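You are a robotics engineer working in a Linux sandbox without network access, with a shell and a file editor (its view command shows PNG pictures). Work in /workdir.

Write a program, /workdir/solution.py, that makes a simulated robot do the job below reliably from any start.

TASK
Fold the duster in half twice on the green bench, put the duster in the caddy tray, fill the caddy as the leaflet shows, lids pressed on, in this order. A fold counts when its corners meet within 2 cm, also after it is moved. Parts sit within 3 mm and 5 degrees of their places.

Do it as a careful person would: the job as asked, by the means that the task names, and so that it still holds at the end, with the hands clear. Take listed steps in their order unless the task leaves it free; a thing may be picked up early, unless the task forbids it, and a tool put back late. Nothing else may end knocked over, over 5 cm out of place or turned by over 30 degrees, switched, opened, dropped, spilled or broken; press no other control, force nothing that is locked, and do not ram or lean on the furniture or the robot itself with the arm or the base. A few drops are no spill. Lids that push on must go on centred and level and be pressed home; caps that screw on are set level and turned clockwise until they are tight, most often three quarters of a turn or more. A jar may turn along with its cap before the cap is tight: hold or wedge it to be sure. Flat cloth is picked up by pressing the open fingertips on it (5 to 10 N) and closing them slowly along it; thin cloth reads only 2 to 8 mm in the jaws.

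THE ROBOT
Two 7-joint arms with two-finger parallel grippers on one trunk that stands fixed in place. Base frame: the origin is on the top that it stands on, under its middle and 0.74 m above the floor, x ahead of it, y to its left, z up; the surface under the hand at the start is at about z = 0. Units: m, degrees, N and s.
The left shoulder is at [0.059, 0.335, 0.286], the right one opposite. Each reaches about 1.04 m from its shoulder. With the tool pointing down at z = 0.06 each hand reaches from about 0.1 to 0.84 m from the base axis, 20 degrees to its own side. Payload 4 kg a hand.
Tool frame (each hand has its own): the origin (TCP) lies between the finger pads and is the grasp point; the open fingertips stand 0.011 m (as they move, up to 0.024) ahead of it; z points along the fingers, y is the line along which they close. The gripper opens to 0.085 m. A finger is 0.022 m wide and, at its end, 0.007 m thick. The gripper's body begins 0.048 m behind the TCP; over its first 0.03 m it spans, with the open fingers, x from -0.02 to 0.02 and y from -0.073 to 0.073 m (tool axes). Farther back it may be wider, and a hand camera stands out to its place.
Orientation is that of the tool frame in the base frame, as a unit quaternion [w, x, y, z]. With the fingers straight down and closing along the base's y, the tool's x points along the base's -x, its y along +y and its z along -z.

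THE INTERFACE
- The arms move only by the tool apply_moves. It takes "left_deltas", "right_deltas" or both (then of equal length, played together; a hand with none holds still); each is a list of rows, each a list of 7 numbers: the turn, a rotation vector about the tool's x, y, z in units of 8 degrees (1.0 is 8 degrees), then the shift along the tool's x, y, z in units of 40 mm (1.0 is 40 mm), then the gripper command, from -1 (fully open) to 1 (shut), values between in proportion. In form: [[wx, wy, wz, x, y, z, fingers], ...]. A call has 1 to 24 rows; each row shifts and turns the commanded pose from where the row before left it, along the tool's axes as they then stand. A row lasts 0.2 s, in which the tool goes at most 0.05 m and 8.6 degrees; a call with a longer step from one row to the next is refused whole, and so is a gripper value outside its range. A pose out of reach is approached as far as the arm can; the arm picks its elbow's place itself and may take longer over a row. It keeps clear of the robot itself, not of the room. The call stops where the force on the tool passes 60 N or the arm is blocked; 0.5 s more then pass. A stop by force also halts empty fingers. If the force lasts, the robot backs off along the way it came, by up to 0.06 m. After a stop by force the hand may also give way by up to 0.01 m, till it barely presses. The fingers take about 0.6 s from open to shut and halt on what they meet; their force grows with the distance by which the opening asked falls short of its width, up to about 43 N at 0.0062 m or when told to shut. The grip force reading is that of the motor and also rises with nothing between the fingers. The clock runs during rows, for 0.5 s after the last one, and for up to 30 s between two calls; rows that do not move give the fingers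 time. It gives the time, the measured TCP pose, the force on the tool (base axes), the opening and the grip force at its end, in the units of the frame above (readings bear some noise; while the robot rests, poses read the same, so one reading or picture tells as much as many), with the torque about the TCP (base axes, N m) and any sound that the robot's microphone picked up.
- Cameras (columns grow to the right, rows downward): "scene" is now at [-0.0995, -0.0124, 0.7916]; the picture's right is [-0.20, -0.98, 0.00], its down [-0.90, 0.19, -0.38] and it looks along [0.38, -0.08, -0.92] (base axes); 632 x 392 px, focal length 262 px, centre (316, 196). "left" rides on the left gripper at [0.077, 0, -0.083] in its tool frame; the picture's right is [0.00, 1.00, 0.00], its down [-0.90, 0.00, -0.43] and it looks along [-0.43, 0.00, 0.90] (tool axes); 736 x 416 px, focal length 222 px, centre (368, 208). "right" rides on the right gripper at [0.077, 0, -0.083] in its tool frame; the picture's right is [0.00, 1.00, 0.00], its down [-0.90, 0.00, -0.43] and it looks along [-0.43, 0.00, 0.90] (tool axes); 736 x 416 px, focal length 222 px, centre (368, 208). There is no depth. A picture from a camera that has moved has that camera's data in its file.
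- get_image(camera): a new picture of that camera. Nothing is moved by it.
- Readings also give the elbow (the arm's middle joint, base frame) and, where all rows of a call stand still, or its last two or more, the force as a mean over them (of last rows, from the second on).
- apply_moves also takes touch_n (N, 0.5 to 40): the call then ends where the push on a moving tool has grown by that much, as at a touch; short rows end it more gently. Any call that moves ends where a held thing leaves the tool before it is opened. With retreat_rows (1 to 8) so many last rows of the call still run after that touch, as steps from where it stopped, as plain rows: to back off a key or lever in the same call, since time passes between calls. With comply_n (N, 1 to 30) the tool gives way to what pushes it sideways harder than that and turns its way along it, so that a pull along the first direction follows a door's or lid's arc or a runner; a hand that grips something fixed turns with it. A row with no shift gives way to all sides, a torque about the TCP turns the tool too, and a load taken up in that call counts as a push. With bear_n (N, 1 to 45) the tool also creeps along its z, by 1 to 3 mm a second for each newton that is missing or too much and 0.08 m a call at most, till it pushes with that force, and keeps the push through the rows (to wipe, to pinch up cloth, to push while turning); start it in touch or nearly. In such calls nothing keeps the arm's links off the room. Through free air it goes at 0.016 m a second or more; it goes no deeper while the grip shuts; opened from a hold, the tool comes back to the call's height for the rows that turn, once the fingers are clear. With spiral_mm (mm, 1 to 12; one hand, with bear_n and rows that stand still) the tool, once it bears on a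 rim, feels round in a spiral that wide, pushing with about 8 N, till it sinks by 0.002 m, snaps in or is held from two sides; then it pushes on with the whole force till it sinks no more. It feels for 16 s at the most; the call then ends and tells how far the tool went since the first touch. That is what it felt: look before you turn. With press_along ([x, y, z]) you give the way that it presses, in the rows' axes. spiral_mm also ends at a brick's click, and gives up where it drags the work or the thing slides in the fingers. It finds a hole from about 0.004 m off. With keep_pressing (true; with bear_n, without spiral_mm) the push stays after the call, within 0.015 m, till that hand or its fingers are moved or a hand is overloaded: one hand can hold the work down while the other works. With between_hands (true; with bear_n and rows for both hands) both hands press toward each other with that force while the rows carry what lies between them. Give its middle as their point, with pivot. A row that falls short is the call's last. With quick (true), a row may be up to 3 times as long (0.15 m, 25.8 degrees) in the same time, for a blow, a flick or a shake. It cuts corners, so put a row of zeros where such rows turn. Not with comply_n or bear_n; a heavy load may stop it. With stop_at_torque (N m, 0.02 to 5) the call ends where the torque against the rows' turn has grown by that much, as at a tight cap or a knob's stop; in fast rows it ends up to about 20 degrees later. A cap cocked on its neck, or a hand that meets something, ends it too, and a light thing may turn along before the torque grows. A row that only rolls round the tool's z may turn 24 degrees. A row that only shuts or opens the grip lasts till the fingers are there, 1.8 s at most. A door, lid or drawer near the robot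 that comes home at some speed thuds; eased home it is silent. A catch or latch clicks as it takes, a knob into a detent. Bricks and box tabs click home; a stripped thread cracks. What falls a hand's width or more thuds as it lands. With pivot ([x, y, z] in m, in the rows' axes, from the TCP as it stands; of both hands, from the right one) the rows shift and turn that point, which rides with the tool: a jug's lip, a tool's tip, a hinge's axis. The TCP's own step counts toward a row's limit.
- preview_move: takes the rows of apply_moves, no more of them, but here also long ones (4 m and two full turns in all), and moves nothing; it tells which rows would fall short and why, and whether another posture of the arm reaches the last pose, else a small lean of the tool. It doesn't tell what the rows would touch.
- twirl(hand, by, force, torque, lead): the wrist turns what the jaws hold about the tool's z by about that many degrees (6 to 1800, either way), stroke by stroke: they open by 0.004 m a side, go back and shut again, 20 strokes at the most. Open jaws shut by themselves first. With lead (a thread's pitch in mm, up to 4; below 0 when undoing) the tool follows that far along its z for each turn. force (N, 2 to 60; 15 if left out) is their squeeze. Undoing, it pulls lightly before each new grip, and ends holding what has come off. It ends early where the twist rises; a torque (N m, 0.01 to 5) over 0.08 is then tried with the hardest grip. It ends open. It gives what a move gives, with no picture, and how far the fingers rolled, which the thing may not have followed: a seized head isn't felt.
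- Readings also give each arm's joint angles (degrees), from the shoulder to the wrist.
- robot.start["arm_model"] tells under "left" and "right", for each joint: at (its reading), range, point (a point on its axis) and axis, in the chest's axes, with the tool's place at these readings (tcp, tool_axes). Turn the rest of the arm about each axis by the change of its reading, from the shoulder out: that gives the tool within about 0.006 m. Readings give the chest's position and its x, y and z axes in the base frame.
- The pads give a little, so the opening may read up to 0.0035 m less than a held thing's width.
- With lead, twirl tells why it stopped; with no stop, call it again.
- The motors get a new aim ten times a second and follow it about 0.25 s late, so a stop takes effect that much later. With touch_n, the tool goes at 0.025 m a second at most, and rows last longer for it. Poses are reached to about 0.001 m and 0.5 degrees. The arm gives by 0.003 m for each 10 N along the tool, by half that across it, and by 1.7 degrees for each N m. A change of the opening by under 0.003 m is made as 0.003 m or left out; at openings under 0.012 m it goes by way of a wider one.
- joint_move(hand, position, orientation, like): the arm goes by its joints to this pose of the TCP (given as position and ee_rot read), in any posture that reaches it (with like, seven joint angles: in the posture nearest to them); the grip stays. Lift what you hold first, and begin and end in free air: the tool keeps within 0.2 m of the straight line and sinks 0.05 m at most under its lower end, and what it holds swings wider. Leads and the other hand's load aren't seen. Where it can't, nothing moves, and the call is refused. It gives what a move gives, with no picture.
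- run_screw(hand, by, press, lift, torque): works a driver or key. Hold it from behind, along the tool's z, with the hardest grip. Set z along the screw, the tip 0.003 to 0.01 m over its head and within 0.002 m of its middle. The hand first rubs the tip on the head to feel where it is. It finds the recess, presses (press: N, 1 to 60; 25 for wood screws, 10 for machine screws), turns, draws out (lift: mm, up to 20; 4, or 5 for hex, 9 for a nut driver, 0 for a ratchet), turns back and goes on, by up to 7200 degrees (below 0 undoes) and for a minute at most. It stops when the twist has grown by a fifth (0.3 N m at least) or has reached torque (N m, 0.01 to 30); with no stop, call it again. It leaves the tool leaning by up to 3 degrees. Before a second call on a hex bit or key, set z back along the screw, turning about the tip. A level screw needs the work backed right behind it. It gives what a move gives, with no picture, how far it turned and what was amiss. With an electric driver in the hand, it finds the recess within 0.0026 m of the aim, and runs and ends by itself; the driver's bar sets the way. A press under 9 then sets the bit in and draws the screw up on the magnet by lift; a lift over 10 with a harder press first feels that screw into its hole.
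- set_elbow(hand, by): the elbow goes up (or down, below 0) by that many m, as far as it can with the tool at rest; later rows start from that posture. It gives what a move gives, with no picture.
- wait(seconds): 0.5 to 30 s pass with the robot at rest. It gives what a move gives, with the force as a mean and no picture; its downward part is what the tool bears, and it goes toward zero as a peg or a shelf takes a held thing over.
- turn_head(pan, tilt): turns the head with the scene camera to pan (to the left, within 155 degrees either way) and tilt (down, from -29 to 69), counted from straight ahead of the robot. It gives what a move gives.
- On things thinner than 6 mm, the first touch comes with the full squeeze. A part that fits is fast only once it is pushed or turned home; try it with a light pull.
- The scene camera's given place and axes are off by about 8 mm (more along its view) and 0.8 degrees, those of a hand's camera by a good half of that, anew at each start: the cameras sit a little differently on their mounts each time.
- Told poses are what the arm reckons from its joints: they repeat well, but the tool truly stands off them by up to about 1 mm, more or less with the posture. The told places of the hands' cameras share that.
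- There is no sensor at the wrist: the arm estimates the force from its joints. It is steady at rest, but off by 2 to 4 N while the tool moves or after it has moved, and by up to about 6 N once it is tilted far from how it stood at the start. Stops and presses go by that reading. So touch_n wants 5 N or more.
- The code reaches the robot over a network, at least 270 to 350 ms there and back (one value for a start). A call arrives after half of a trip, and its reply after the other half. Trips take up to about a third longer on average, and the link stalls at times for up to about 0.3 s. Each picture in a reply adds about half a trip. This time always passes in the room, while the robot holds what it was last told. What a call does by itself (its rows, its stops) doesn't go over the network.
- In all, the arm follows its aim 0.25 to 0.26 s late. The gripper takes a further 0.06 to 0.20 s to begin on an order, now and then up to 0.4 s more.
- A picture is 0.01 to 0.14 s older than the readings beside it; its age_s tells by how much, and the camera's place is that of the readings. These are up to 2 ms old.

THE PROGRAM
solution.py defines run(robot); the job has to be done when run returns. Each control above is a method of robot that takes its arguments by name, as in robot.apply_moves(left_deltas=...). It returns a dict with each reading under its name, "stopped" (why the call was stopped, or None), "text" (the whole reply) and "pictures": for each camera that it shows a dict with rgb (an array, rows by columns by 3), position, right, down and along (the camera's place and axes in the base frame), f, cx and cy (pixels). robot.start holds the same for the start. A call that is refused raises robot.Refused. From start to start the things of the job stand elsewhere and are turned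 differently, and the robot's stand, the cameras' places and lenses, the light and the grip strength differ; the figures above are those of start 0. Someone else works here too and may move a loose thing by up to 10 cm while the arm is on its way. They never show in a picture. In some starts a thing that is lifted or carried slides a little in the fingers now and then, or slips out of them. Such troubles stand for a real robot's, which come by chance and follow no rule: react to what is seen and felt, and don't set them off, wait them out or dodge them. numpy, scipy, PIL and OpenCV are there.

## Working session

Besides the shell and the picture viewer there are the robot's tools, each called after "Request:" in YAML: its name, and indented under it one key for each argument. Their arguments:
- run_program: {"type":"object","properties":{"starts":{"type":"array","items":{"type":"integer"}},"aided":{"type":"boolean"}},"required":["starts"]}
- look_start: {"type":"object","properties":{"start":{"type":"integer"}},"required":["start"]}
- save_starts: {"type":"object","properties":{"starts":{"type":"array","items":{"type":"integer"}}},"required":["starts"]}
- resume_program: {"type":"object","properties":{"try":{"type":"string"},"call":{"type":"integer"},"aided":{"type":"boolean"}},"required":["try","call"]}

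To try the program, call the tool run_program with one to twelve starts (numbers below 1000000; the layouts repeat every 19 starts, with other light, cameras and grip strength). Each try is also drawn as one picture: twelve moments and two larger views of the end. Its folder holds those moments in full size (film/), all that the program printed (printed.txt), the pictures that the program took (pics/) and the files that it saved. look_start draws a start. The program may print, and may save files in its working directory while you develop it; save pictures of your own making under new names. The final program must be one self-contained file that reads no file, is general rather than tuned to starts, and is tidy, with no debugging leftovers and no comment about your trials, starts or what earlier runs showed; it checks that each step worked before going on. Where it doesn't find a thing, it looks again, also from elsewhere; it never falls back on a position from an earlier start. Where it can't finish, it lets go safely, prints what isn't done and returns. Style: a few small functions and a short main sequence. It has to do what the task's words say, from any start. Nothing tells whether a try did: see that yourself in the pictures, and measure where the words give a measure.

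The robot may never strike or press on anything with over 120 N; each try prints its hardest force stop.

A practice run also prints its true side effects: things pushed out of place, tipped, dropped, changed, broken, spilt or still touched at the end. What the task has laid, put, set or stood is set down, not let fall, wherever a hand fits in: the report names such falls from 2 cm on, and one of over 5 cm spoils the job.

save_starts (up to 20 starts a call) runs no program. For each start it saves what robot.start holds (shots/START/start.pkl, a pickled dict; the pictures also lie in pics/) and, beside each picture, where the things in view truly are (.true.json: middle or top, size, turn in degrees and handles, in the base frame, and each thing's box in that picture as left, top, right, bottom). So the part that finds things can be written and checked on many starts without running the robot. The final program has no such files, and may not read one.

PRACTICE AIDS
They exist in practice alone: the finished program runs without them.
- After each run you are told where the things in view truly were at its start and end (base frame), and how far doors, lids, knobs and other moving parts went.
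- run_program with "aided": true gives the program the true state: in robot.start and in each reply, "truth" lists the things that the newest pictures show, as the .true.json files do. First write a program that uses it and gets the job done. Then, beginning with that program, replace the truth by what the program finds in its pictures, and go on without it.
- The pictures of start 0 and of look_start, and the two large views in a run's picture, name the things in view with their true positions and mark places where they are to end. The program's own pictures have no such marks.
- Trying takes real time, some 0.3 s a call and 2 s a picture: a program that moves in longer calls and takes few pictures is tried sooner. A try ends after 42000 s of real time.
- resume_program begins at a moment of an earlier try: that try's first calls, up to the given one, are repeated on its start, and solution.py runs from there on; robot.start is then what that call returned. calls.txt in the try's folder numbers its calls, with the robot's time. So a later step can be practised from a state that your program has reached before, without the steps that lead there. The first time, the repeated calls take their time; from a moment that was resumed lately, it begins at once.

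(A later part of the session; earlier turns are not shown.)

```bash
cd /workdir && for s in 20 21 23 28 31 36; do echo "== $s"; dev/lg.sh 015 $s 150 | grep -B3 -A3 -E "TROUBLE" | grep -v -E "^--|caddy \[" | head -24; done 2>&1 | cut -c1-140 | head -120
```

```text
== 20
  survey 14 []
black tin call 14 t 24.6 home True tilt 0 pitch [0,0] swings 0
  look 17 q 0.01 d [2.6,-2.1,-0.0] ang 0.0 true-est [27.6,-39.7,0.5] tilt 0
TROUBLE the black tin is not where it should be
  survey 36 []
black tin call 36 t 88.1 home True tilt 0 pitch [0,0] swings 0
  touched True [-0.5,-0.2,12.7] [0.6,1.1,0.9]
  call 184 stopped in row 4 (right hand): it sank and bears again,or is held from two sides
TROUBLE stopped in row 4 (right hand): it sank and bears again,or is held from two sides
  survey 198 []
cream bottle call 198 t 416.4 home False tilt 16 pitch [4,15] swings 0
  look 201 q 0.09 d [4.0,-1.5,-0.0] ang 1.1 true-est [-5.4,1.9,-11.5] tilt 0
TROUBLE the cream bottle is not where it should be
  survey 217 []
cream bottle call 217 t 483.5 home True tilt 0 pitch [0,0] swings 0
  touched True [-0.2,-0.5,17.2] [1.0,0.5,0.6]
  call 230 stopped in row 4 (right hand): it sank and bears again,or is held from two sides
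TROUBLE stopped in row 4 (right hand): it sank and bears again,or is held from two sides
  survey 246 []
cream bottle call 246 t 557.6 home False tilt 16 pitch [4,15] swings 0
  look 249 q 0.09 d [5.2,-2.0,-0.1] ang 0.5 true-est [-4.8,1.6,-12.3] tilt 0
TROUBLE the cream bottle is not where it should be
  survey 265 []
cream bottle call 265 t 625.0 home False tilt 19 pitch [6,15] swings 0
== 21
chest axes: [[1.0,0.0,0.0001],[0.0,1.0,-0.0001],[-0.0001,0.0001,1.0]]
head pan,tilt: [-23.1,68.8]
  look 63 q 0.35 d [-0.9,-0.4,5.1] ang 4.8 true-est [3.2,0.6,5.4] tilt 0
TROUBLE the black tin does not sit in its place
  survey 77 []
black tin call 77 t 213.2 home True tilt 0 pitch [0,0] swings 0
  inhand 85 [0.2,-0.1,0.2] -0.6 [[46.0,56.0]]
  held 85 q 0 d [0.0,0.2,-0.2] ang 0.6 true-est [0.6,-0.2,0.1] tilt 0
TROUBLE the caddy is not where it was
  survey 99 []
black tin call 99 t 265.5 home True tilt 0 pitch [0,0] swings 0
  inhand 107 [-0.6,-0.1,0.7] -0.7 [[42.0,57.0]]
  held 107 q 0 d [-0.6,-0.3,-0.7] ang 0.7 true-est [0.6,0.2,0.5] tilt 0
TROUBLE the caddy is not where it was
  survey 122 []
black tin call 122 t 319.4 home True tilt 0 pitch [0,0] swings 0
  inhand 130 [-0.7,-0.2,0.6] -0.7 [[42.0,56.0]]
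  held 130 q 0 d [-0.6,-0.4,-0.6] ang 0.7 true-est [0.4,0.1,0.6] tilt 0
TROUBLE the caddy is not where it was
  survey 144 []
black tin call 144 t 371.8 home True tilt 0 pitch [0,0] swings 0
  inhand 152 [-0.7,-0.2,0.9] -0.8 [[42.0,57.0]]
  held 152 q 0 d [-0.7,-0.4,-0.9] ang 0.8 true-est [0.1,-0.1,0.2] tilt 0
TROUBLE the caddy is not where it was
== 23
  survey 16 []
black tin call 16 t 39.4 home True tilt 0 pitch [0,0] swings 0
  look 19 q 0.01 d [0.5,-5.9,0.0] ang 0.0 true-est [57.9,25.0,0.5] tilt 0
TROUBLE the black tin is not where it should be
  survey 32 []
black tin call 32 t 83.1 home True tilt 0 pitch [0,0] swings 0
  touched False [0.4,-1.3,-3.1] [1.4,-1.3,5.4]
  look 183 q 0.18 d [1.1,0.4,0.4] ang 6.4 true-est [-1.8,-4.0,-18.4] tilt 96
TROUBLE the cream bottle is not where it should be
  survey 197 []
cream bottle call 197 t 419.8 home False tilt 90 pitch [0,0] swings 0
  touched True [-0.7,0.5,9.4] [1.4,-0.1,1.3]
  call 261 stopped in row 4 (right hand): it sank and bears again,or is held from two sides
TROUBLE stopped in row 4 (right hand): it sank and bears again,or is held from two sides
  survey 276 []
brush call 276 t 597.7 home False tilt 2 pitch [2,0] swings 0
== 28
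  touched True [-0.5,-0.4,-0.7] [-2.0,-0.2,0.7]
  look 45 q 0.41 d [-0.7,0.6,-1.6] ang 0.8 true-est [0.9,-1.0,2.1] tilt 0
TROUBLE no way to take the black lid
  survey 62 []
black lid call 62 t 161.5 home True tilt 0 pitch [15,15] swings 0
  touched True [0.5,0.1,9.6] [-2.1,-0.6,-1.0]
  call 115 stopped in row 4 (right hand): it sank and bears again,or is held from two sides
TROUBLE stopped in row 4 (right hand): it sank and bears again,or is held from two sides
  survey 129 []
oil bottle call 129 t 298.0 home False tilt 19 pitch [4,15] swings 0
  look 132 q 0.12 d [3.6,2.4,-0.2] ang 2.2 true-est [-5.8,-3.7,-13.5] tilt 0
TROUBLE the oil bottle is not where it should be
  survey 152 []
oil bottle call 152 t 356.0 home False tilt 19 pitch [4,15] swings 0
  look 155 q 0.14 d [2.9,2.3,-0.2] ang 2.4 true-est [-5.5,-3.7,-12.7] tilt 0
TROUBLE the oil bottle is not where it should be
  survey 169 []
oil bottle call 169 t 394.3 home False tilt 16 pitch [1,15] swings 0
  look 172 q 0.13 d [2.0,1.5,-0.1] ang 1.3 true-est [-4.2,-2.9,-10.7] tilt 0
TROUBLE the oil bottle is not where it should be
  survey 192 ['oil bottle']
  survey 204 []
oil bottle call 204 t 481.5 home False tilt 19 pitch [4,15] swings 0
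  look 207 q 0.13 d [2.5,2.1,-0.1] ang 2.5 true-est [-5.4,-3.5,-12.6] tilt 0
== 31
  look 36 q 0.39 d [-0.4,0.5,-0.0] ang 0.0 true-est [1.4,0.7,0.5] tilt 0
  gripped -0.0008 23.7
  call 40 stopped in row 9 (right hand): the held thing left the tool
TROUBLE stopped in row 9 (right hand): the held thing left the tool
  survey 56 []
brown tin call 56 t 131.9 home True tilt 0 pitch [0,0] swings 0
  touched True [-0.6,-0.3,7.9] [0.2,-0.4,1.2]
  call 105 stopped in row 4 (right hand): it sank and bears again,or is held from two sides
TROUBLE stopped in row 4 (right hand): it sank and bears again,or is held from two sides
  survey 119 ['brown lid']
  survey 133 []
TROUBLE no way to take the brown lid
  survey 149 ['brown lid']
  touched True [0.2,0.4,9.5] [-0.4,-1.4,0.3]
  call 236 stopped in row 4 (right hand): it sank and bears again,or is held from two sides
TROUBLE stopped in row 4 (right hand): it sank and bears again,or is held from two sides
  survey 251 []
oil bottle call 251 t 711.8 home True tilt 0 pitch [0,0] swings 0
== 36
  touched True [0.1,-0.4,7.8] [-0.9,-0.7,-0.3]
  call 32 stopped in row 4 (right hand): it sank and bears again,or is held from two sides
TROUBLE stopped in row 4 (right hand): it sank and bears again,or is held from two sides
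  survey 47 []
black tin call 47 t 104.7 home False tilt 2 pitch [2,0] swings 0
  look 108 q 0.41 d [-0.1,-0.2,-1.9] ang 0.6 true-est [0.6,1.7,2.4] tilt 0
black lid call 108 t 221.9 home True tilt 0 pitch [15,15] swings 0
  look 111 q 0.0 d [-1.2,1.4,-0.0] ang 0.0 true-est [-1.5,59.4,0.1] tilt 0
```

View /workdir/v/a.png

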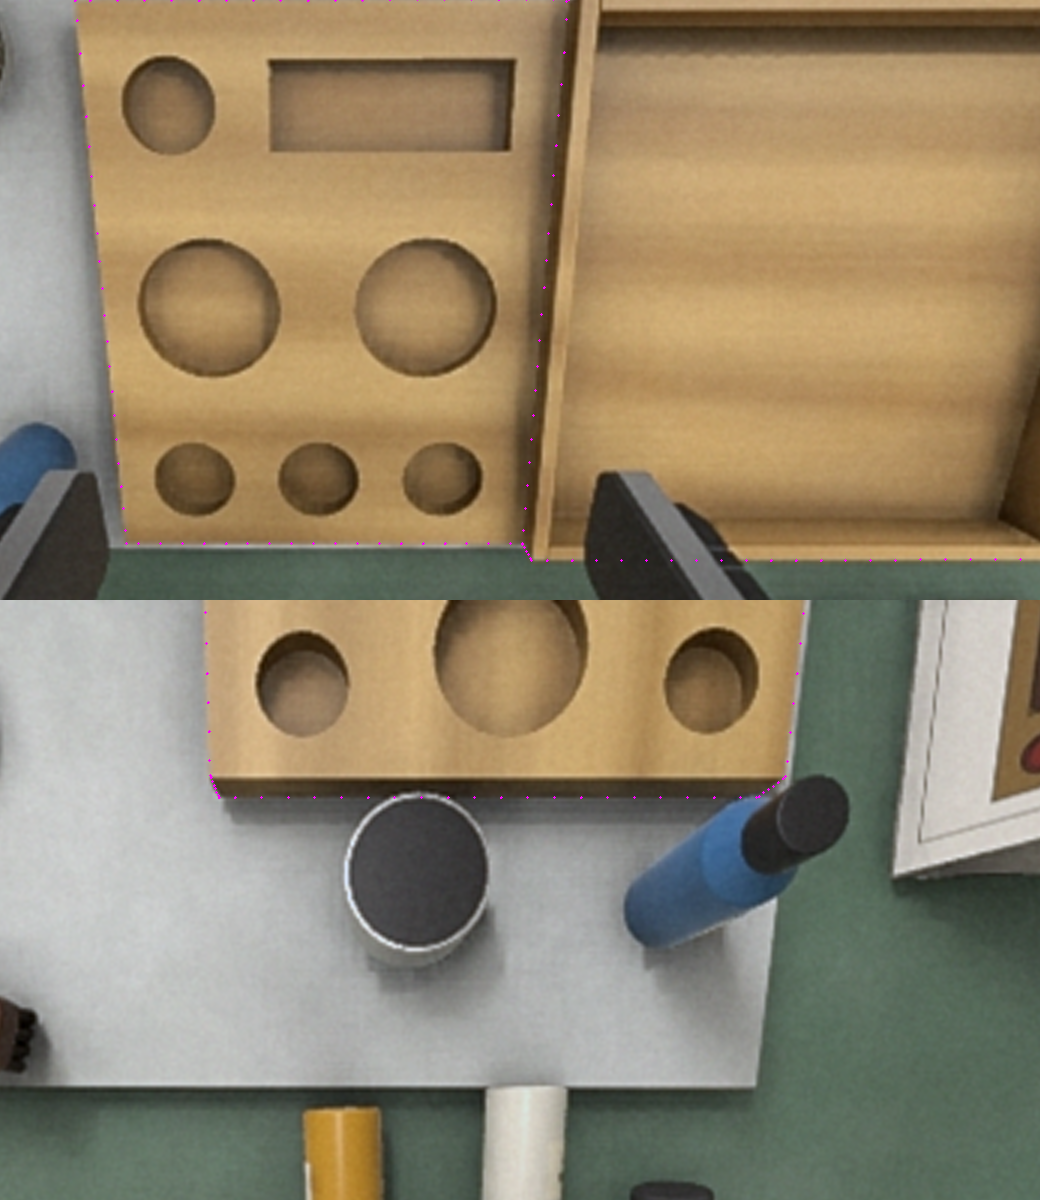

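```bash
cd /workdir && python3 - <<'E'
import sys; sys.path.insert(0,'dev')
from rec import *
c=calls('runs/015_start23')
for t in c[0][2]['truth']: print(t)
E
cat dev/t_shape.py | head -60
```

```text
{'name': 'duster', 'centre': [0.388, 0.344, 0.018], 'corners': [[0.295, 0.354, 0.008], [0.303, 0.277, 0.014], [0.433, 0.251, 0.001], [0.439, 0.432, 0.01]], 'top_z': 0.067, 'own_corners': [[0.303, 0.277, 0.014], [0.295, 0.354, 0.008], [0.446, 0.356, 0.001], [0.433, 0.251, 0.001]], 'lies_open': 0.21}
{'name': 'green bench', 'top': [0.375, -0.135, 0.0], 'size': [1.21, 0.83], 'yaw': 90.0}
{'name': 'caddy tray', 'top': [0.415, -0.078, 0.018], 'size': [0.19, 0.184], 'yaw': 90.0}
{'name': 'small oil bottle', 'centre': [0.364, -0.49, 0.015], 'size': [0.03, 0.03, 0.082], 'yaw': 2.0, 'tilt': 90, 'foot_top_z': [-0.007, 0.036]}
{'name': 'small cleaner bottle', 'centre': [0.482, -0.374, 0.053], 'size': [0.03, 0.03, 0.082], 'yaw': 83.0, 'tilt': 0, 'foot_top_z': [0.012, 0.094]}
{'name': 'small cream bottle', 'centre': [0.434, -0.481, 0.015], 'size': [0.03, 0.03, 0.082], 'yaw': -1.0, 'tilt': 90, 'foot_top_z': [-0.002, 0.032]}
{'name': 'polish tin', 'centre': [0.222, 0.009, 0.026], 'size': [0.05, 0.05, 0.027], 'yaw': -70.0, 'tilt': 0, 'foot_top_z': [0.012, 0.039]}
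{'name': 'polish tin', 'centre': [0.329, -0.39, 0.026], 'size': [0.05, 0.05, 0.027], 'yaw': -174.0, 'tilt': 0, 'foot_top_z': [0.012, 0.039]}
{'name': 'shine brush', 'centre': [0.206, -0.412, 0.028], 'size': [0.08, 0.028, 0.031], 'yaw': 162.0, 'tilt': 0, 'foot_top_z': [0.012, 0.043]}
{'name': 'polish knob', 'centre': [0.495, -0.502, 0.014], 'size': [0.03, 0.03, 0.046], 'yaw': 0.0, 'tilt': 97, 'foot_top_z': [-0.009, 0.036]}
{'name': 'polish lid', 'centre': [0.21, -0.311, 0.017], 'size': [0.055, 0.055, 0.01], 'yaw': 163.0, 'tilt': 0, 'foot_top_z': [0.012, 0.022]}
{'name': 'polish lid', 'centre': [0.25, -0.181, 0.017], 'size': [0.055, 0.055, 0.01], 'yaw': 90.0, 'tilt': 0, 'foot_top_z': [0.012, 0.022]}
{'name': 'care caddy', 'centre': [0.415, -0.157, 0.026], 'size': [0.36, 0.196, 0.028], 'yaw': -90.0, 'tilt': 0, 'foot_top_z': [0.012, 0.04]}
{'name': 'caddy board', 'centre': [0.365, -0.205, 0.006], 'size': [0.47, 0.32, 0.012], 'yaw': -90.0, 'tilt': 0, 'foot_top_z': [0.0, 0.012]}
{'name': 'caddy leaflet', 'centre': [0.661, -0.147, 0.133], 'size': [0.42, 0.193, 0.265], 'yaw': -88.0, 'tilt': 0, 'foot_top_z': [0.0, 0.265]}
import sys,time; sys.path.insert(0,'/workdir/dev')
from rec import *
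ns=load_src(); globals().update({k:v for k,v in ns.items() if k[:2]!='__'})
def load(run):
    r=Rec(ns,run); rig=r.rig; rig.room=find_room([r.pic(0)])
    I=[i for i,x in enumerate(r.shots) if x['cam']=='right']; P=[];T=[]
    for i in I[:5]: P.append(r.pic(i)); T.append(rig.tool('right'))
    calibrate(rig,'right',P,T,.02); return r,I
def dataset(name,runs,near=.22):
    D=[]
    for run in runs:
        r,I=load(run); G={}
        for i in I:
            x=r.shots[i]
            for t in x['truth']:
                if t['name']==name and t['tilt'] in(0,87) and norm(np.subtract(t['centre'],x['meta']['position']))<near:
                    G.setdefault((tuple(t['centre']),t['yaw'],t['tilt']),[]).append(i)
        for (c,yaw,tilt),II in G.items():
            II=sorted(II,key=lambda i:norm(np.subtract(c,r.shots[i]['meta']['position'])))[:4]
            D.append((np.array(c),yaw,tilt,[r.pic(i) for i in II]))
    return D
def frames_for(part,D):
    out=[]
    for c,yaw,tilt,P in D:
        best=None
        for p in part:
            for R in ([turn(Z,yaw)] if tilt==0 else [turn(Z,yaw)@turn(X,s*tilt) for s in(1,-1)]):
                F=pose(c-R[:,2]*p.height/2,R); l=likeness(p.shape,F[None],P)[0]
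                if best is None or l>best[0]: best=l,p,F
        out.append((best[1].colour,best[2],P))
    return out
def score(make,x,data,full=False):
    S={}; tot=0; dz=[]
    for col,F,P in data:
        if col not in S: S[col]=Shape(make(x,col),count=20)
        v,b=fit_edges([(S[col],p) for p in P],lambda v:[about(F[:3,3],nudge(v))@F]*len(P),(.001,.001,.003 if full else .0002,.002,.002,.01),(4,3,2))
        tot+=b[:,0].sum()/(b[:,1].sum()+10); dz.append(v[2])
    return (tot/len(data),np.round(np.array(dz)*1000,1)) if full else tot/len(data)
def tune(make,x,steps,data,rounds=4):
    x=np.array(x,float); best=score(make,x,data); print('before',round(best,3),score(make,x,data,True)[1])
    for k in range(rounds):
        for i in range(len(x)):
            for s in(1,-1):
                moved=False
                while True:
                    y=x.copy(); y[i]+=s*steps[i]/(1+k//2); q=score(make,y,data)
                    if q>best+1e-4: x,best,moved=y,q,True
                    else: break
                if moved: break
        print(k,x.round(2),round(best,3),flush=True)
    print('after',score(make,x,data,True)[1]); return x
if __name__=='__main__':
    runs=['runs/014_start0','runs/014_start6']; parts=leaflet_parts()
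    if sys.argv[1]=='lid':
        data=frames_for(parts[2:4],dataset('polish lid',runs)); print(len(data))
        tune(lambda x,c:Solid([(0,0,c),(x[0],0,c),(x[0],x[1],c),(x[2],x[3],c),(x[4],x[6],GOLD),(x[5],x[6]+.1,c),(0,x[6]+.2)]),[27.5,6.5,26.3,8,20.4,18.6,9.4],[.4,.7,.6,.5,.3,.3,.4],data)
    else:
        data=frames_for(parts[7:8],dataset('shine brush',runs)); print(len(data))
        tune(lambda x,c:Solid([(0,0,'black'),(x[0]-x[3],0,'black'),(x[0]-x[4],x[5],'brown'),(x[0],x[5]+.1,'brown'),(x[0],x[6]-x[7],'brown'),(x[0]-x[7],x[6],'brown'),(0,x[6])],core=(x[1]-x[0],x[2]-x[0])),[4.5,40,14,2,2,17,31,1],[.7,.4,.4,.6,.6,.7,.5,.5],data)
```

```bash
cd /workdir && python3 - <<'E'
import re
p='src/40_see.py'; s=open(p).read()
s=s.replace('("wood", (-0.18, 0.21, 0.39), (0.28, 0.04, 0.07)), ("wood", (-0.85, 0.26, 0.45), (0.30, 0.04, 0.07)),',
 '("wood", (-0.18, 0.21, 0.39), (0.28, 0.04, 0.07)), ("shadow", (-0.85, 0.26, 0.45), (0.30, 0.04, 0.07)),')
s=s.replace('METAL, GOLD = "grey or cream", "yellow or amber or wood or cream"','METAL, WOOD, GOLD = "grey or cream", "wood or shadow", "yellow or amber or wood or shadow or cream"')
s=s.replace('METAL, GOLD, "amber','METAL, WOOD, GOLD, "amber')
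open(p,'w').write(s)
p='src/50_caddy.py'; s=open(p).read()
s=s.replace('(12, 40), "wood")','(12, 40), WOOD)').replace('(12, 28), "wood")','(12, 28), WOOD)')
open(p,'w').write(s)
E
cat > dev/t_rims.py <<'E'
import sys,time; sys.path.insert(0,'/workdir/dev')
from t_cal import *
def rim(x,y,r,core=(0,0)): return Solid([(0,27.9,'shadow'),(r,27.9,'shadow'),(r,28,'shadow'),(0,28)],core,(x,y,0))
PK=[(70.2,-54.4,16.5),(70.2,-102.5,16.5),(70.2,-150.6,16.5),(3.2,-63.7,26.5),(3.2,-141.9,26.5),(-65.7,-151.8,16.5)]
D=[]
for s in (20,23,26,27,28,30,33,36):
    r,I,P,T,c=first(f'runs/015_start{s}'); calibrate(r.rig,'right',P,T,.02); F=r.rig.room.caddy
    print(s,((F[:3,3]-c)*1000).round(1),round(bearing(F[:3,0]),2))
    for p in P: p.chances
    out=[]
    for x,y,rr in PK:
        S=Shape(rim(x,y,rr),count=10); c0=np.array([x,y,28])/1000
        def A(v):
            M=np.eye(4); M[0,0]=M[1,1]=1+v[3]; return [F@pose(v[:3])@about(c0,M)]*len(P)
        v,b=fit_edges([(S,p) for p in P],A,(.002,.002,.002,.1),(3,3,2,2))
        out.append([x+v[0]*1000,y+v[1]*1000,28+v[2]*1000,rr*(1+v[3]),b[:,0].sum()/b[:,1].sum()])
    S=Shape(rim(-65.7,-77.4,.01,(15.5,41.5)),count=10); c0=np.array([-65.7,-77.4,28])/1000
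    def A(v):
        M=np.diag([1+v[3],1+v[4],1,1]); return [F@pose(v[:3])@about(c0,M)]*len(P)
    v,b=fit_edges([(S,p) for p in P],A,(.002,.002,.002,.1,.1),(3,3,2,2))
    out.append([-65.7+v[0]*1000,-77.4+v[1]*1000,28+v[2]*1000,15.5*(1+v[3]),41.5*(1+v[4])]); D.append(out)
np.set_printoptions(suppress=True); print(np.mean(D,0).round(2)); print(np.std(D,0).round(2))
E
time python3 dev/t_rims.py
```

```text
20 [0.1 0.3 0. ] 0.07
23 [0.9 0.1 0. ] -0.02
26 [-0.3  1.6  0. ] 0.15
27 [-0.3  0.5  0. ] 0.07
28 [-0.   0.4  0. ] 0.07
30 [-0.5  0.5  0. ] 0.01
33 [0.9 0.4 0. ] -0.06
36 [-0.2  1.8  0. ] 0.1
[[  69.94  -55.17   27.88   15.49    0.95]
 [  69.76 -103.22   28.33   15.43    0.95]
 [  69.96 -151.18   28.14   15.43    0.94]
 [   2.95  -64.21   27.99   25.46    0.93]
 [   2.99 -142.18   27.88   25.48    0.91]
 [ -65.94 -152.21   28.04   15.45    0.95]
 [ -65.99  -78.13   28.01   14.56   40.55]]
[[0.24 0.17 0.47 0.11 0.04]
 [0.37 0.21 0.41 0.14 0.05]
 [0.23 0.11 0.42 0.09 0.05]
 [0.22 0.16 0.31 0.1  0.06]
 [0.12 0.08 0.29 0.09 0.08]
 [0.11 0.07 0.37 0.1  0.05]
 [0.09 0.08 0.12 0.07 0.11]]
real	0m8.743s
user	0m11.688s
sys	0m0.680s
```

```bash
cd /workdir && cat > src/50_caddy.py <<'E'
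# ---------------------------------------------------------------- the caddy, and the cameras' true places

def block(xs, ys, zs, colour):
    profile = [(0, zs[0], colour), (0.01, zs[0], colour), (0.01, zs[1], colour), (0, zs[1])]
    return Solid(profile, (np.ptp(xs) / 2, np.ptp(ys) / 2), (np.mean(xs), np.mean(ys), 0))


def pocket(x, y, radius, core=(0, 0)):
    return Solid([(0, 27.9, "shadow"), (radius, 27.9, "shadow"), (radius, 28, "shadow"), (0, 28)], core, (x, y, 0))


BODY = block((-98, 98), (-22, 180), (12, 40), WOOD), block((-98, 98), (-180, -22), (12, 28), WOOD)
BOARD = block((-210, 110), (-283, 187), (0, 12), "grey")
POCKETS = [pocket(70, -55, 15.5), pocket(70, -103, 15.5), pocket(70, -151, 15.5), pocket(3, -64, 25.5),
           pocket(3, -142, 25.5), pocket(-66, -152, 15.5), pocket(-66, -78, 0.01, (14.5, 40.5))]
CADDY = Shape(*BODY, *POCKETS)
STATION = Shape(*BODY, BOARD, block((-270, 125), (-350, 250), (-1, 0), "green"), count=500)
CAMERA = (0.077, 0, -0.083)


def slide(values):
    return nudge(np.r_[values[:2], 0, 0, 0, values[2]])


def search_station(pictures, middle, reach, step):
    """Rough pose of the caddy on its board, within reach of a point."""
    steps = np.arange(-reach, reach + step, step)
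    frames = np.array([pose(np.add(middle, (x, y, 0))) for x in steps for y in steps])
    scores = likeness(STATION, frames, pictures)
    if scores.max() < 0.15:
        raise Trouble("the caddy is not in view")
    return frames[scores.argmax()]


def find_leaflet(room, pictures):
    """Narrow down where the leaflet stands: where its foot hides the green bench."""
    ys = np.arange(-0.4, 0.35, 0.005)
    points = apply(room.board, [[(0.17, y, z) for z in (0.02, 0.03, 0.04)] for y in ys])
    cells = [p.cells(p.project(points)) for p in pictures]
    green = sum(p.free[c] * (2 * p.chance("green")[c] - 1) for p, c in zip(pictures, cells)).mean(axis=1).clip(-1, 1)
    middle = min(ys[42:-42], key=lambda y: green[np.abs(ys - y) < 0.21].sum())
    if green[np.abs(ys - middle) < 0.21].mean() < -0.6:
        room.leaflet = middle - 0.225, middle + 0.225


def calibrate(rig, hand, pictures, tools, doubt):
    """Find how a hand's camera truly sits, from views of caddy and board taken with the hand turned different ways."""
    drift = pose(np.mean([apply(tool, CAMERA) - p.camera[:3, 3] for p, tool in zip(pictures, tools)], axis=0))
    shape, caddy = Shape(*BODY, *POCKETS, BOARD), rig.room.caddy
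    values, borne = fit_edges(
        [(shape, p) for p in pictures],
        lambda v: [p.camera @ inv(drift @ p.camera @ nudge(v[3:])) @ caddy @ slide(v) for p in pictures],
        [doubt, doubt, doubt, 0.005, 0.005, 0.01, 0.008, 0.008, 0.008], (16, 16, 12, 12, 9, 9, 6, 6, 4, 4, 3, 2, 2, 2))
    log('  calibrate', hand, (values * 1000).round(1), (borne[:, 0] / borne[:, 1]).round(2))
    if borne[:, 0].sum() < 0.6 * borne[:, 1].sum():
        raise Trouble(f"the caddy is not clearly seen by the {hand} hand")
    rig.mount[hand] = drift, nudge(values[3:])
    rig.room.board = rig.room.caddy = caddy @ slide(values)
    for picture in pictures:
        picture.camera = drift @ picture.camera @ nudge(values[3:])


def without(picture, parts):
    """The picture with what these parts cover left out."""
    free = picture.free.copy()
    for part in parts:
        if part.frame is not None:
            outline = picture.project(apply(part.frame, part.shape.hull * [1.06, 1.06, 1]))
            cv2.fillConvexPoly(free, cv2.convexHull(outline.clip(-9000, 9000).astype(np.int32)), 0)
    return replace(picture, free=free)


def track_caddy(rig, pictures, doubt=0.002, reaches=(7, 5, 3, 2, 2)):
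    """Follow the caddy, which is loose. Tells whether it is still about where it was."""
    values, borne = fit_edges([(CADDY, without(p, rig.parts)) for p in pictures],
                              lambda v: [rig.room.caddy @ slide(v)] * len(pictures), (doubt, doubt, 5 * doubt), reaches)
    log('  caddy', (values * 1000).round(1), borne.sum(axis=0).round().tolist())
    if there := borne[:, 0].sum() > 0.35 * borne[:, 1].sum():
        rig.room.caddy = rig.room.caddy @ slide(values)
    return there


E
python3 - <<'E'
p='/workdir/src/55_parts.py'; s=open(p).read()
s=s.replace('''    for shape, frame in ((BOARD, rig.room.board), (CADDY, rig.room.caddy)):
        local = apply(inv(frame), points)
        for solid in shape.solids:
''','''    for solids, frame in (([BOARD], rig.room.board), (BODY, rig.room.caddy)):
        local = apply(inv(frame), points)
        for solid in solids:
''')
open(p,'w').write(s)
E
cat > dev/t_cal.py <<'E'
import sys,time; sys.path.insert(0,'/workdir/dev')
from rec import *
ns=load_src(); globals().update({k:v for k,v in ns.items() if k[:2]!='__'})
def first(run):
    r=Rec(ns,run); rig=r.rig; rig.room=Room(*[search_station([r.pic(0)],(.42,-.13,0),.25,.012)]*2)
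    I=[i for i,x in enumerate(r.shots) if x['cam']=='right']; P=[];T=[]
    for i in (I[:1]+I[2:6] if '013' in run else I[:5]): P.append(r.pic(i)); T.append(rig.tool('right'))
    c=np.array([t for t in r.calls[0][2]['truth'] if t['name']=='care caddy'][0]['centre'])
    return r,I,P,T,level(c)
if __name__=='__main__':
    for run in sorted(glob.glob('runs/01[345]_start*')):
        r,I,P,T,c=first(run); room=r.rig.room; e0=room.caddy[:3,3]-c
        room.caddy=search_station(P,room.caddy[:3,3],.04,.004); e1=room.caddy[:3,3]-c
        calibrate(r.rig,'right',P,T,.02); print(run[5:],*[(e[:2]*1000).round(1) for e in (e0,e1,room.caddy[:3,3]-c)],round(bearing(room.caddy[:3,0]),2))
E
time python3 dev/t_cal.py | cut -c1-150 | sed 's/\[ *[0-9]*\]   calibrate right//'
```

```text
 [-7.6, 6.7, 4.7, -3.3, -2.8, 5.0, -3.3, -0.4, -5.9] [0.89, 0.83, 0.75, 0.86, 0.8]
013_start0 [-5.  3.] [ 7. -5.] [-0.6  1.7] 0.27
 [-3.8, -14.7, 1.0, 0.9, 0.4, -2.6, 10.3, -6.7, -1.8] [0.88]
013_start1 [-3.  5.] [ 1. 13.] [-2.8 -1.7] 0.06
 [-10.3, -2.8, -0.2, 4.9, -2.1, 6.3, 2.8, -5.1, -3.6] [0.87, 0.85, 0.76, 0.84, 0.85]
013_start10 [ 7. 15.] [11.  3.] [0.7 0.2] -0.01
 [-6.3, -3.6, -1.2, 1.8, 0.6, 6.4, -0.9, 2.6, -0.2] [0.85, 0.8, 0.75, 0.81, 0.84]
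013_start13 [-5.  3.] [7. 3.] [ 0.7 -0.6] -0.07
 [-10.7, 5.1, -0.4, -0.5, -2.4, 9.0, 4.4, -3.0, -0.0] [0.86, 0.84, 0.84, 0.83, 0.86]
013_start15 [31. -5.] [11. -5.] [0.3 0.1] -0.02
 [-7.4, 4.8, 0.3, -3.1, 2.3, 12.5, 5.1, -13.1, 4.0] [0.86, 0.85, 0.81, 0.86, 0.71]
013_start16 [-5. -9.] [ 7. -5.] [-0.4 -0.2] 0.02
 [7.1, 3.7, 2.1, 4.0, 0.6, 17.4, 6.4, -3.4, 0.1] [0.88, 0.85, 0.87, 0.82, 0.74]
013_start3 [-3.  5.] [-7. -3.] [0.1 0.7] 0.12
 [-6.9, 1.4, -0.1, -4.8, -3.7, -6.2, -0.9, -9.2, 1.7] [0.83, 0.8, 0.76, 0.83, 0.78]
013_start5 [ 7. -5.] [ 7. -1.] [0.1 0.4] -0.0
 [-3.6, -2.7, -1.1, -2.6, 5.5, -7.8, -1.1, 4.1, -4.2] [0.87, 0.83, 0.75, 0.88, 0.33]
013_start6 [-5.  7.] [3. 3.] [-0.6  0.3] -0.06
 [-2.3, -3.0, -0.4, -0.4, 1.0, -2.3, -6.5, 1.2, -0.6] [0.89, 0.86, 0.83, 0.86, 0.89]
013_start8 [-5.  7.] [3. 3.] [0.7 0. ] -0.02
 [-7.3, 6.3, 2.6, -3.0, -2.2, 4.8, -1.3, -2.9, -4.1] [0.84, 0.72, 0.84, 0.83, 0.84]
014_start0 [-5.  3.] [ 7. -5.] [-0.3  1.3] 0.15
 [0.4, -2.6, 0.2, -2.6, 5.1, -8.0, -2.9, 3.6, -5.3] [0.84, 0.81, 0.46, 0.78, 0.85]
014_start6 [-5.  7.] [-1.  3.] [-0.6  0.4] 0.01
 [-4.9, -4.7, 1.2, 1.4, 1.1, -8.1, 5.3, -10.4, -7.0] [0.83, 0.81, 0.82, 0.84, 0.82]
015_start20 [9. 5.] [5. 5.] [0.1 0.3] 0.07
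 [-2.9, 1.5, 1.4, 0.9, 0.8, 2.8, -9.0, 6.1, 9.2] [0.86, 0.85, 0.89, 0.87, 0.87]
015_start21 [19. -5.] [ 3. -1.] [0.1 0.5] 0.08
 [-6.1, -5.0, -0.5, -2.8, 1.8, 1.3, 2.7, 0.9, 2.7] [0.88, 0.86, 0.8, 0.87, 0.86]
015_start23 [19. -7.] [7. 5.] [0.9 0. ] -0.03
 [0.7, -1.6, 2.5, 2.9, 2.7, -8.9, 5.0, -2.9, 3.5] [0.81, 0.73, 0.83, 0.75, 0.82]
015_start26 [7. 3.] [-1.  3.] [-0.3  1.4] 0.14
 [-3.2, -2.6, 1.4, -1.7, 0.6, -0.5, 7.7, 7.3, 3.9] [0.82, 0.78, 0.78, 0.82, 0.85]
015_start27 [19. -5.] [3. 3.] [-0.2  0.4] 0.08
 [-5.0, -8.7, 1.3, -0.8, 6.5, 0.3, 3.1, -5.7, 0.2] [0.79, 0.82, 0.78, 0.79, 0.8]
015_start28 [  9. -19.] [5. 9.] [0.  0.3] 0.07
 [-1.5, -4.6, 0.1, 2.8, 1.5, 0.2, -3.6, 0.6, -0.2] [0.86, 0.82, 0.82, 0.85, 0.85]
015_start30 [9. 5.] [1. 5.] [-0.5  0.4] 0.01
 [-3.5, -3.8, 0.5, 1.2, 0.7, 1.6, -5.2, 0.5, -4.0] [0.83, 0.81, 0.63, 0.79, 0.7]
015_start31 [ 7. -5.] [3. 3.] [-0.5 -0.8] 0.03
 [-2.0, -6.8, -1.0, 0.3, 4.0, 0.8, 4.7, -6.9, 11.8] [0.88, 0.86, 0.83, 0.85, 0.84]
015_start33 [7. 7.] [3. 7.] [1.  0.2] -0.06
 [-11.3, 4.8, 1.1, 0.7, -2.3, 9.9, 2.7, 1.8, -2.6] [0.82, 0.78, 0.83, 0.73, 0.77]
015_start34 [7. 7.] [11. -5.] [-0.3 -0.2] 0.07
 [-1.6, 4.6, 1.5, 1.8, 0.9, -11.6, -4.6, 0.6, -0.6] [0.81, 0.81, 0.67, 0.71, 0.7]
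015_start36 [-3. -7.] [ 1. -3.] [-0.6  1.6] 0.09
 [0.7, 3.1, -0.1, 1.9, 5.3, 4.7, 0.8, 4.8, 0.0] [0.86, 0.82, 0.74, 0.82, 0.84]
015_start37 [ 7. -7.] [-1. -3.] [-0.3  0.1] -0.0
real	0m36.207s
user	0m46.150s
sys	0m2.726s
```

```bash
cd /workdir && cat > dev/t_track.py <<'E'
import sys,re; sys.path.insert(0,'/workdir/dev')
from t_cal import *
ns['log']=lambda *a:None
PART={p.name:p for p in leaflet_parts()}
def as_part(t):
    n={'polish tin':'black tin','polish lid':'black lid','shine brush':'brush','polish knob':'knob'}.get(t['name'],t['name'].replace('small ',''))
    if n in PART and t['tilt']<10:
        p=replace(PART[n]); p.frame=pose(np.array(t['centre'])-Z*p.height/2,turn(Z,t['yaw'])); return p
E_=[]
for s in (20,23,26,27,28,30,31,33,36,37):
    run=f'runs/015_start{s}'; r,I,P,T,c=first(run); rig=r.rig; rig.room.caddy=search_station(P,rig.room.caddy[:3,3],.04,.004); calibrate(rig,'right',P,T,.02)
    out=[]; out2=[]
    for m in re.finditer(r'held (\d+) .*true-est \[([^\]]*)\]',open(run+'/log.txt').read()):
        i=[i for i,x in enumerate(r.shots) if x['call']==int(m[1])][0]; p=r.pic(i); tr=r.shots[i]['truth']
        cad=[t for t in tr if t['name']=='care caddy']
        if not cad or abs(rig.tool('right')[1,3]-c[1]+.1)>.08 or abs(rig.tool('right')[0,3]-c[0])>.1: continue
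        F=pose(level(cad[0]['centre']),turn(Z,cad[0]['yaw']+90)); rig.room.caddy=shifted(F,(.0015,-.0015,0)); rig.parts=[q for q in map(as_part,tr) if q]
        ok=track_caddy(rig,[p]); at=apply(inv(F),level(rig.tool('right')[:3,3]))
        e=(apply(F,at)-apply(rig.room.caddy,at))*1000; h=np.array(eval(m[2])); out.append(e[:2].round(1).tolist()+([] if ok else ['X'])); E_.append(e[:2]-h[:2]); out2.append((e[:2]-h[:2]).round(1).tolist())
    print(s,out2, [o for o in out if 'X' in o])
E_=np.array(E_); print(E_.mean(0),E_.std(0))
E
time python3 dev/t_track.py | sed 's/, /,/g'
```

```text
20 [[-1.1,0.3],[0.5,0.4],[0.6,-0.1],[-0.5,0.3],[-0.5,-0.4],[-0.8,1.3],[-0.6,-1.3],[-0.0,-4.4],[-0.4,-0.5],[-2.5,0.2],[-1.1,0.6]] []
23 [[-0.8,0.2],[0.2,-0.1],[0.1,0.5],[-0.5,-0.5],[-0.8,0.4],[-0.2,-0.5],[-0.0,1.1],[-0.4,-1.4],[-1.1,-2.7],[-0.3,-1.1],[-1.0,-0.9]] []
26 [[0.2,-0.6],[0.5,-0.9],[0.0,-0.5],[-0.3,-0.6],[0.6,-1.4],[-0.3,0.4],[-0.0,-1.3],[2.5,-1.8],[0.0,-0.2],[-0.7,1.0]] []
27 [[-0.5,-0.1],[-0.8,0.2],[0.5,0.6],[-0.4,0.2],[0.6,-0.0],[0.3,-0.6],[0.5,-1.0],[0.6,0.3],[0.1,1.1]] []
28 [[-0.8,-0.2],[-0.2,0.8],[-1.2,-0.4],[-1.2,-0.7],[-1.2,-0.6],[-0.3,0.5],[0.1,0.4],[0.7,2.4],[-0.2,1.1],[0.3,2.2]] []
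30 [[-0.0,-1.0],[-0.2,-0.7],[-0.5,-0.2],[-1.0,-0.2],[0.8,-0.1],[0.3,-1.3],[0.4,-0.3],[0.6,-0.6],[-0.3,-1.5],[0.1,-0.2],[-0.1,0.1]] []
31 [[-1.1,-0.2],[-0.8,-0.9],[-1.0,-0.5],[-1.2,0.3],[-0.1,0.3],[-0.9,1.0],[1.6,1.6],[2.4,0.7],[0.4,0.4],[0.0,-1.4]] []
33 [[-0.3,-0.1],[-0.7,-1.1],[-0.2,-0.6],[-1.5,-0.6],[-0.2,-1.2],[-0.1,0.9],[0.1,-0.8],[0.3,-0.6],[0.2,-0.8]] []
36 [[-1.3,-1.1],[-0.8,-0.8],[-0.8,-1.4],[-2.0,0.4],[-0.5,-0.8],[0.8,-0.5],[-0.3,0.6],[-1.2,-0.4],[0.1,-0.0],[0.5,-0.8],[-0.9,-0.3]] []
37 [[-0.5,-0.4],[-0.5,-0.9],[-0.0,0.0],[-0.6,-0.3],[-0.6,-0.7],[0.3,-0.2],[0.1,-0.8],[-0.9,-0.7],[-0.6,-1.0]] []
[-0.24061994 -0.2777863 ] [0.75025616 0.91695046]
real	0m24.475s
user	0m38.218s
sys	0m1.600s
```

```bash
cd /workdir && ls v | head -50; python3 - <<'E'
import sys; sys.path.insert(0,'dev')
from t_cal import *
ns['log']=lambda *a:None
r,I,P,T,c=first('runs/015_start23'); calibrate(r.rig,'right',P,T,.02)
# rectified leaflet from all right-hand pictures: pick the best
L=np.array([0.661,-0.147,0]); best=[]
for i in I:
    p=r.pic(i); px=p.project([[.56,-.147,.03],[.69,-.147,.25]]); 
    if ((px>0)&(px<[736,416])).all(): best.append((norm(px[0]-px[1]),i))
print(sorted(best)[-3:])
E
ls runs/00[1-4]*/pics | head -40
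```

```text
a.png
b.png
d.png
sc0.png
sc12.png
sc18.png
sc6.png
[(np.float64(109.17688586104916), 49), (np.float64(116.29201197342296), 48)]
runs/002_start0/pics:
000_left.json
000_left.png
000_right.json
000_right.png
000_scene.json
000_scene.png
002_right.json
002_right.png
004_right.json
004_right.png
007_right.json
007_right.png
009_right.json
009_right.png
012_right.json
012_right.png
014_right.json
014_right.png
016_right.json
016_right.png
019_right.json
019_right.png
022_right.json
022_right.png
024_right.json
024_right.png
026_right.json
026_right.png
030_right.json
030_right.png
034_left.json
034_left.png

runs/003_start0/pics:
000_left.json
000_left.png
000_right.json
000_right.png
000_scene.json
```

```bash
cd /workdir && python3 - <<'E'
import sys; sys.path.insert(0,'dev')
from rec import *
F=sorted(glob.glob('runs/002_start0/pics/0*_right.png'))
best=[]
for f in F:
    j=json.load(open(f[:-4]+'.json')); best.append((j['along'][0],j['position'],f))
best.sort(reverse=True); print(best[:3])
cv2.imwrite('v/a.png',cv2.resize(cv2.imread(best[0][2]),None,fx=2,fy=2,interpolation=cv2.INTER_CUBIC))
E
```

```text
[(0.9973, [0.4486, -0.1648, 0.1759], 'runs/002_start0/pics/004_right.png'), (0.9972, [0.4503, -0.0186, 0.1754], 'runs/002_start0/pics/007_right.png'), (0.9966, [0.4484, 0.0604, 0.176], 'runs/002_start0/pics/009_right.png')]
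```

View /workdir/v/a.png

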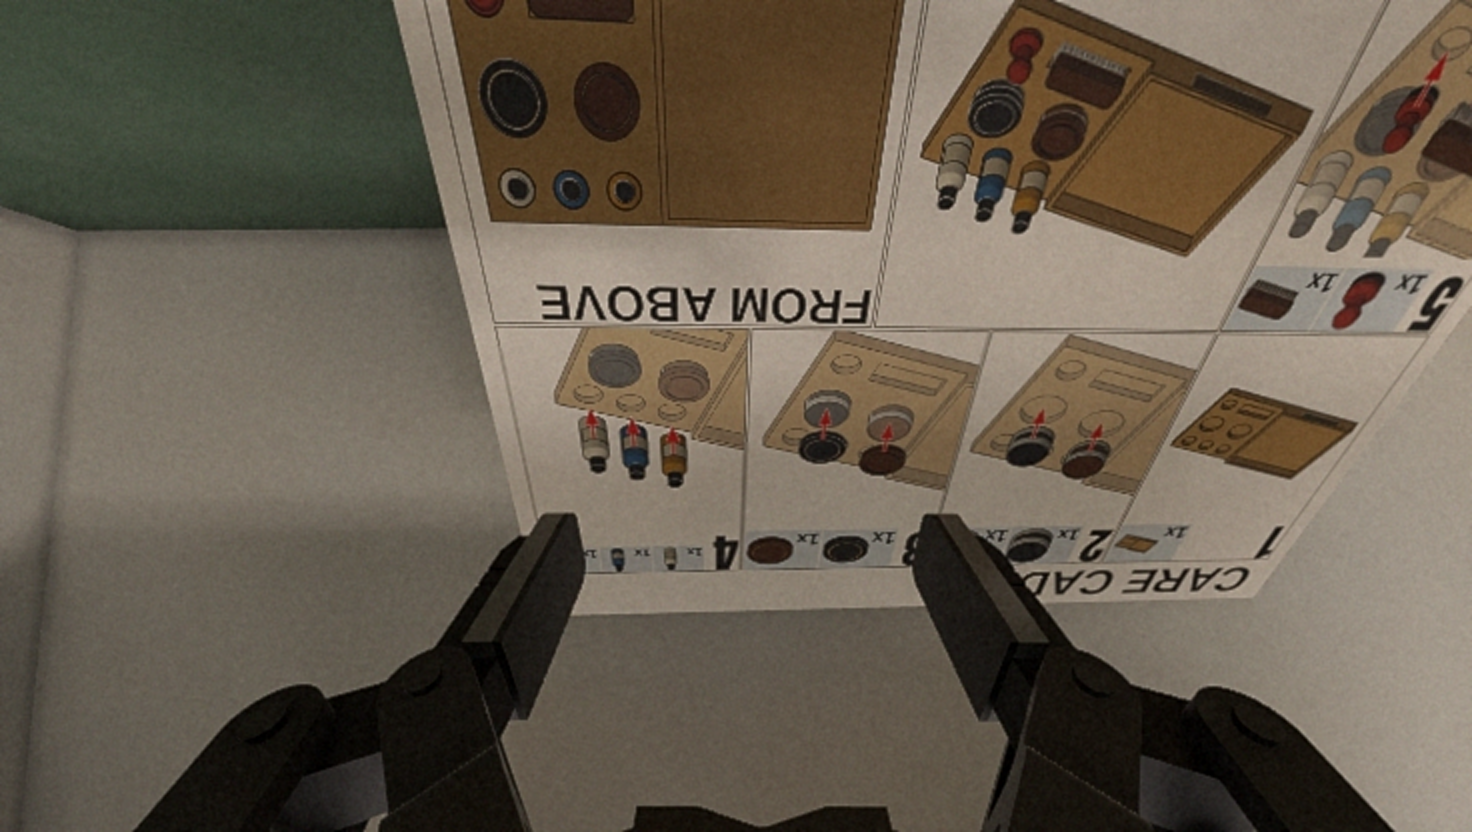

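```bash
cd /workdir && python3 - <<'E'
import sys; sys.path.insert(0,'dev')
from t_cal import *
ns['log']=lambda *a:None
out={}
for run in sorted(glob.glob('runs/01[345]_start*')):
    s=int(run.split('start')[1])%19
    if s in out: continue
    r=Rec(ns,run); L=[t for t in r.calls[0][2]['truth'] if t['name']=='caddy leaflet']
    if not L: continue
    L=L[0]; F=pose(level(L['centre']),turn(Z,L['yaw']+90))
    u,v=np.meshgrid(np.linspace(-.03,-.215,200),np.linspace(.5,0.02,150))
    pts=apply(F,np.stack([-.0965+.145*v,u,.265*v],-1)); best=None
    for i,x in enumerate(r.shots[:40]):
        if x['cam']!='right': continue
        cam=np.array(x['meta']['position']); p=r.pic(i); px=p.project(pts[::10,::10]); fr=p.free[p.cells(px)].mean(); sc=fr**4*np.sqrt(abs(np.cross(px[0,-1]-px[0,0],px[-1,0]-px[0,0]))).clip(0,400)
        if best is None or sc>best[0]: best=sc,p
    im=sample(bgr(best[1]),best[1].project(pts)).astype(np.uint8); cv2.putText(im,str(s),(3,15),0,.5,(0,0,255),2); out[s]=im
ims=[out[k] for k in sorted(out)]; ims+=[ims[0]*0]*(-len(ims)%5)
cv2.imwrite('v/a.png',np.vstack([np.hstack(ims[i:i+5]) for i in range(0,len(ims),5)]))
E
```

```text
<stdin>:15: DeprecationWarning: Arrays of 2-dimensional vectors are deprecated. Use arrays of 3-dimensional vectors instead. (deprecated in NumPy 2.0)
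```

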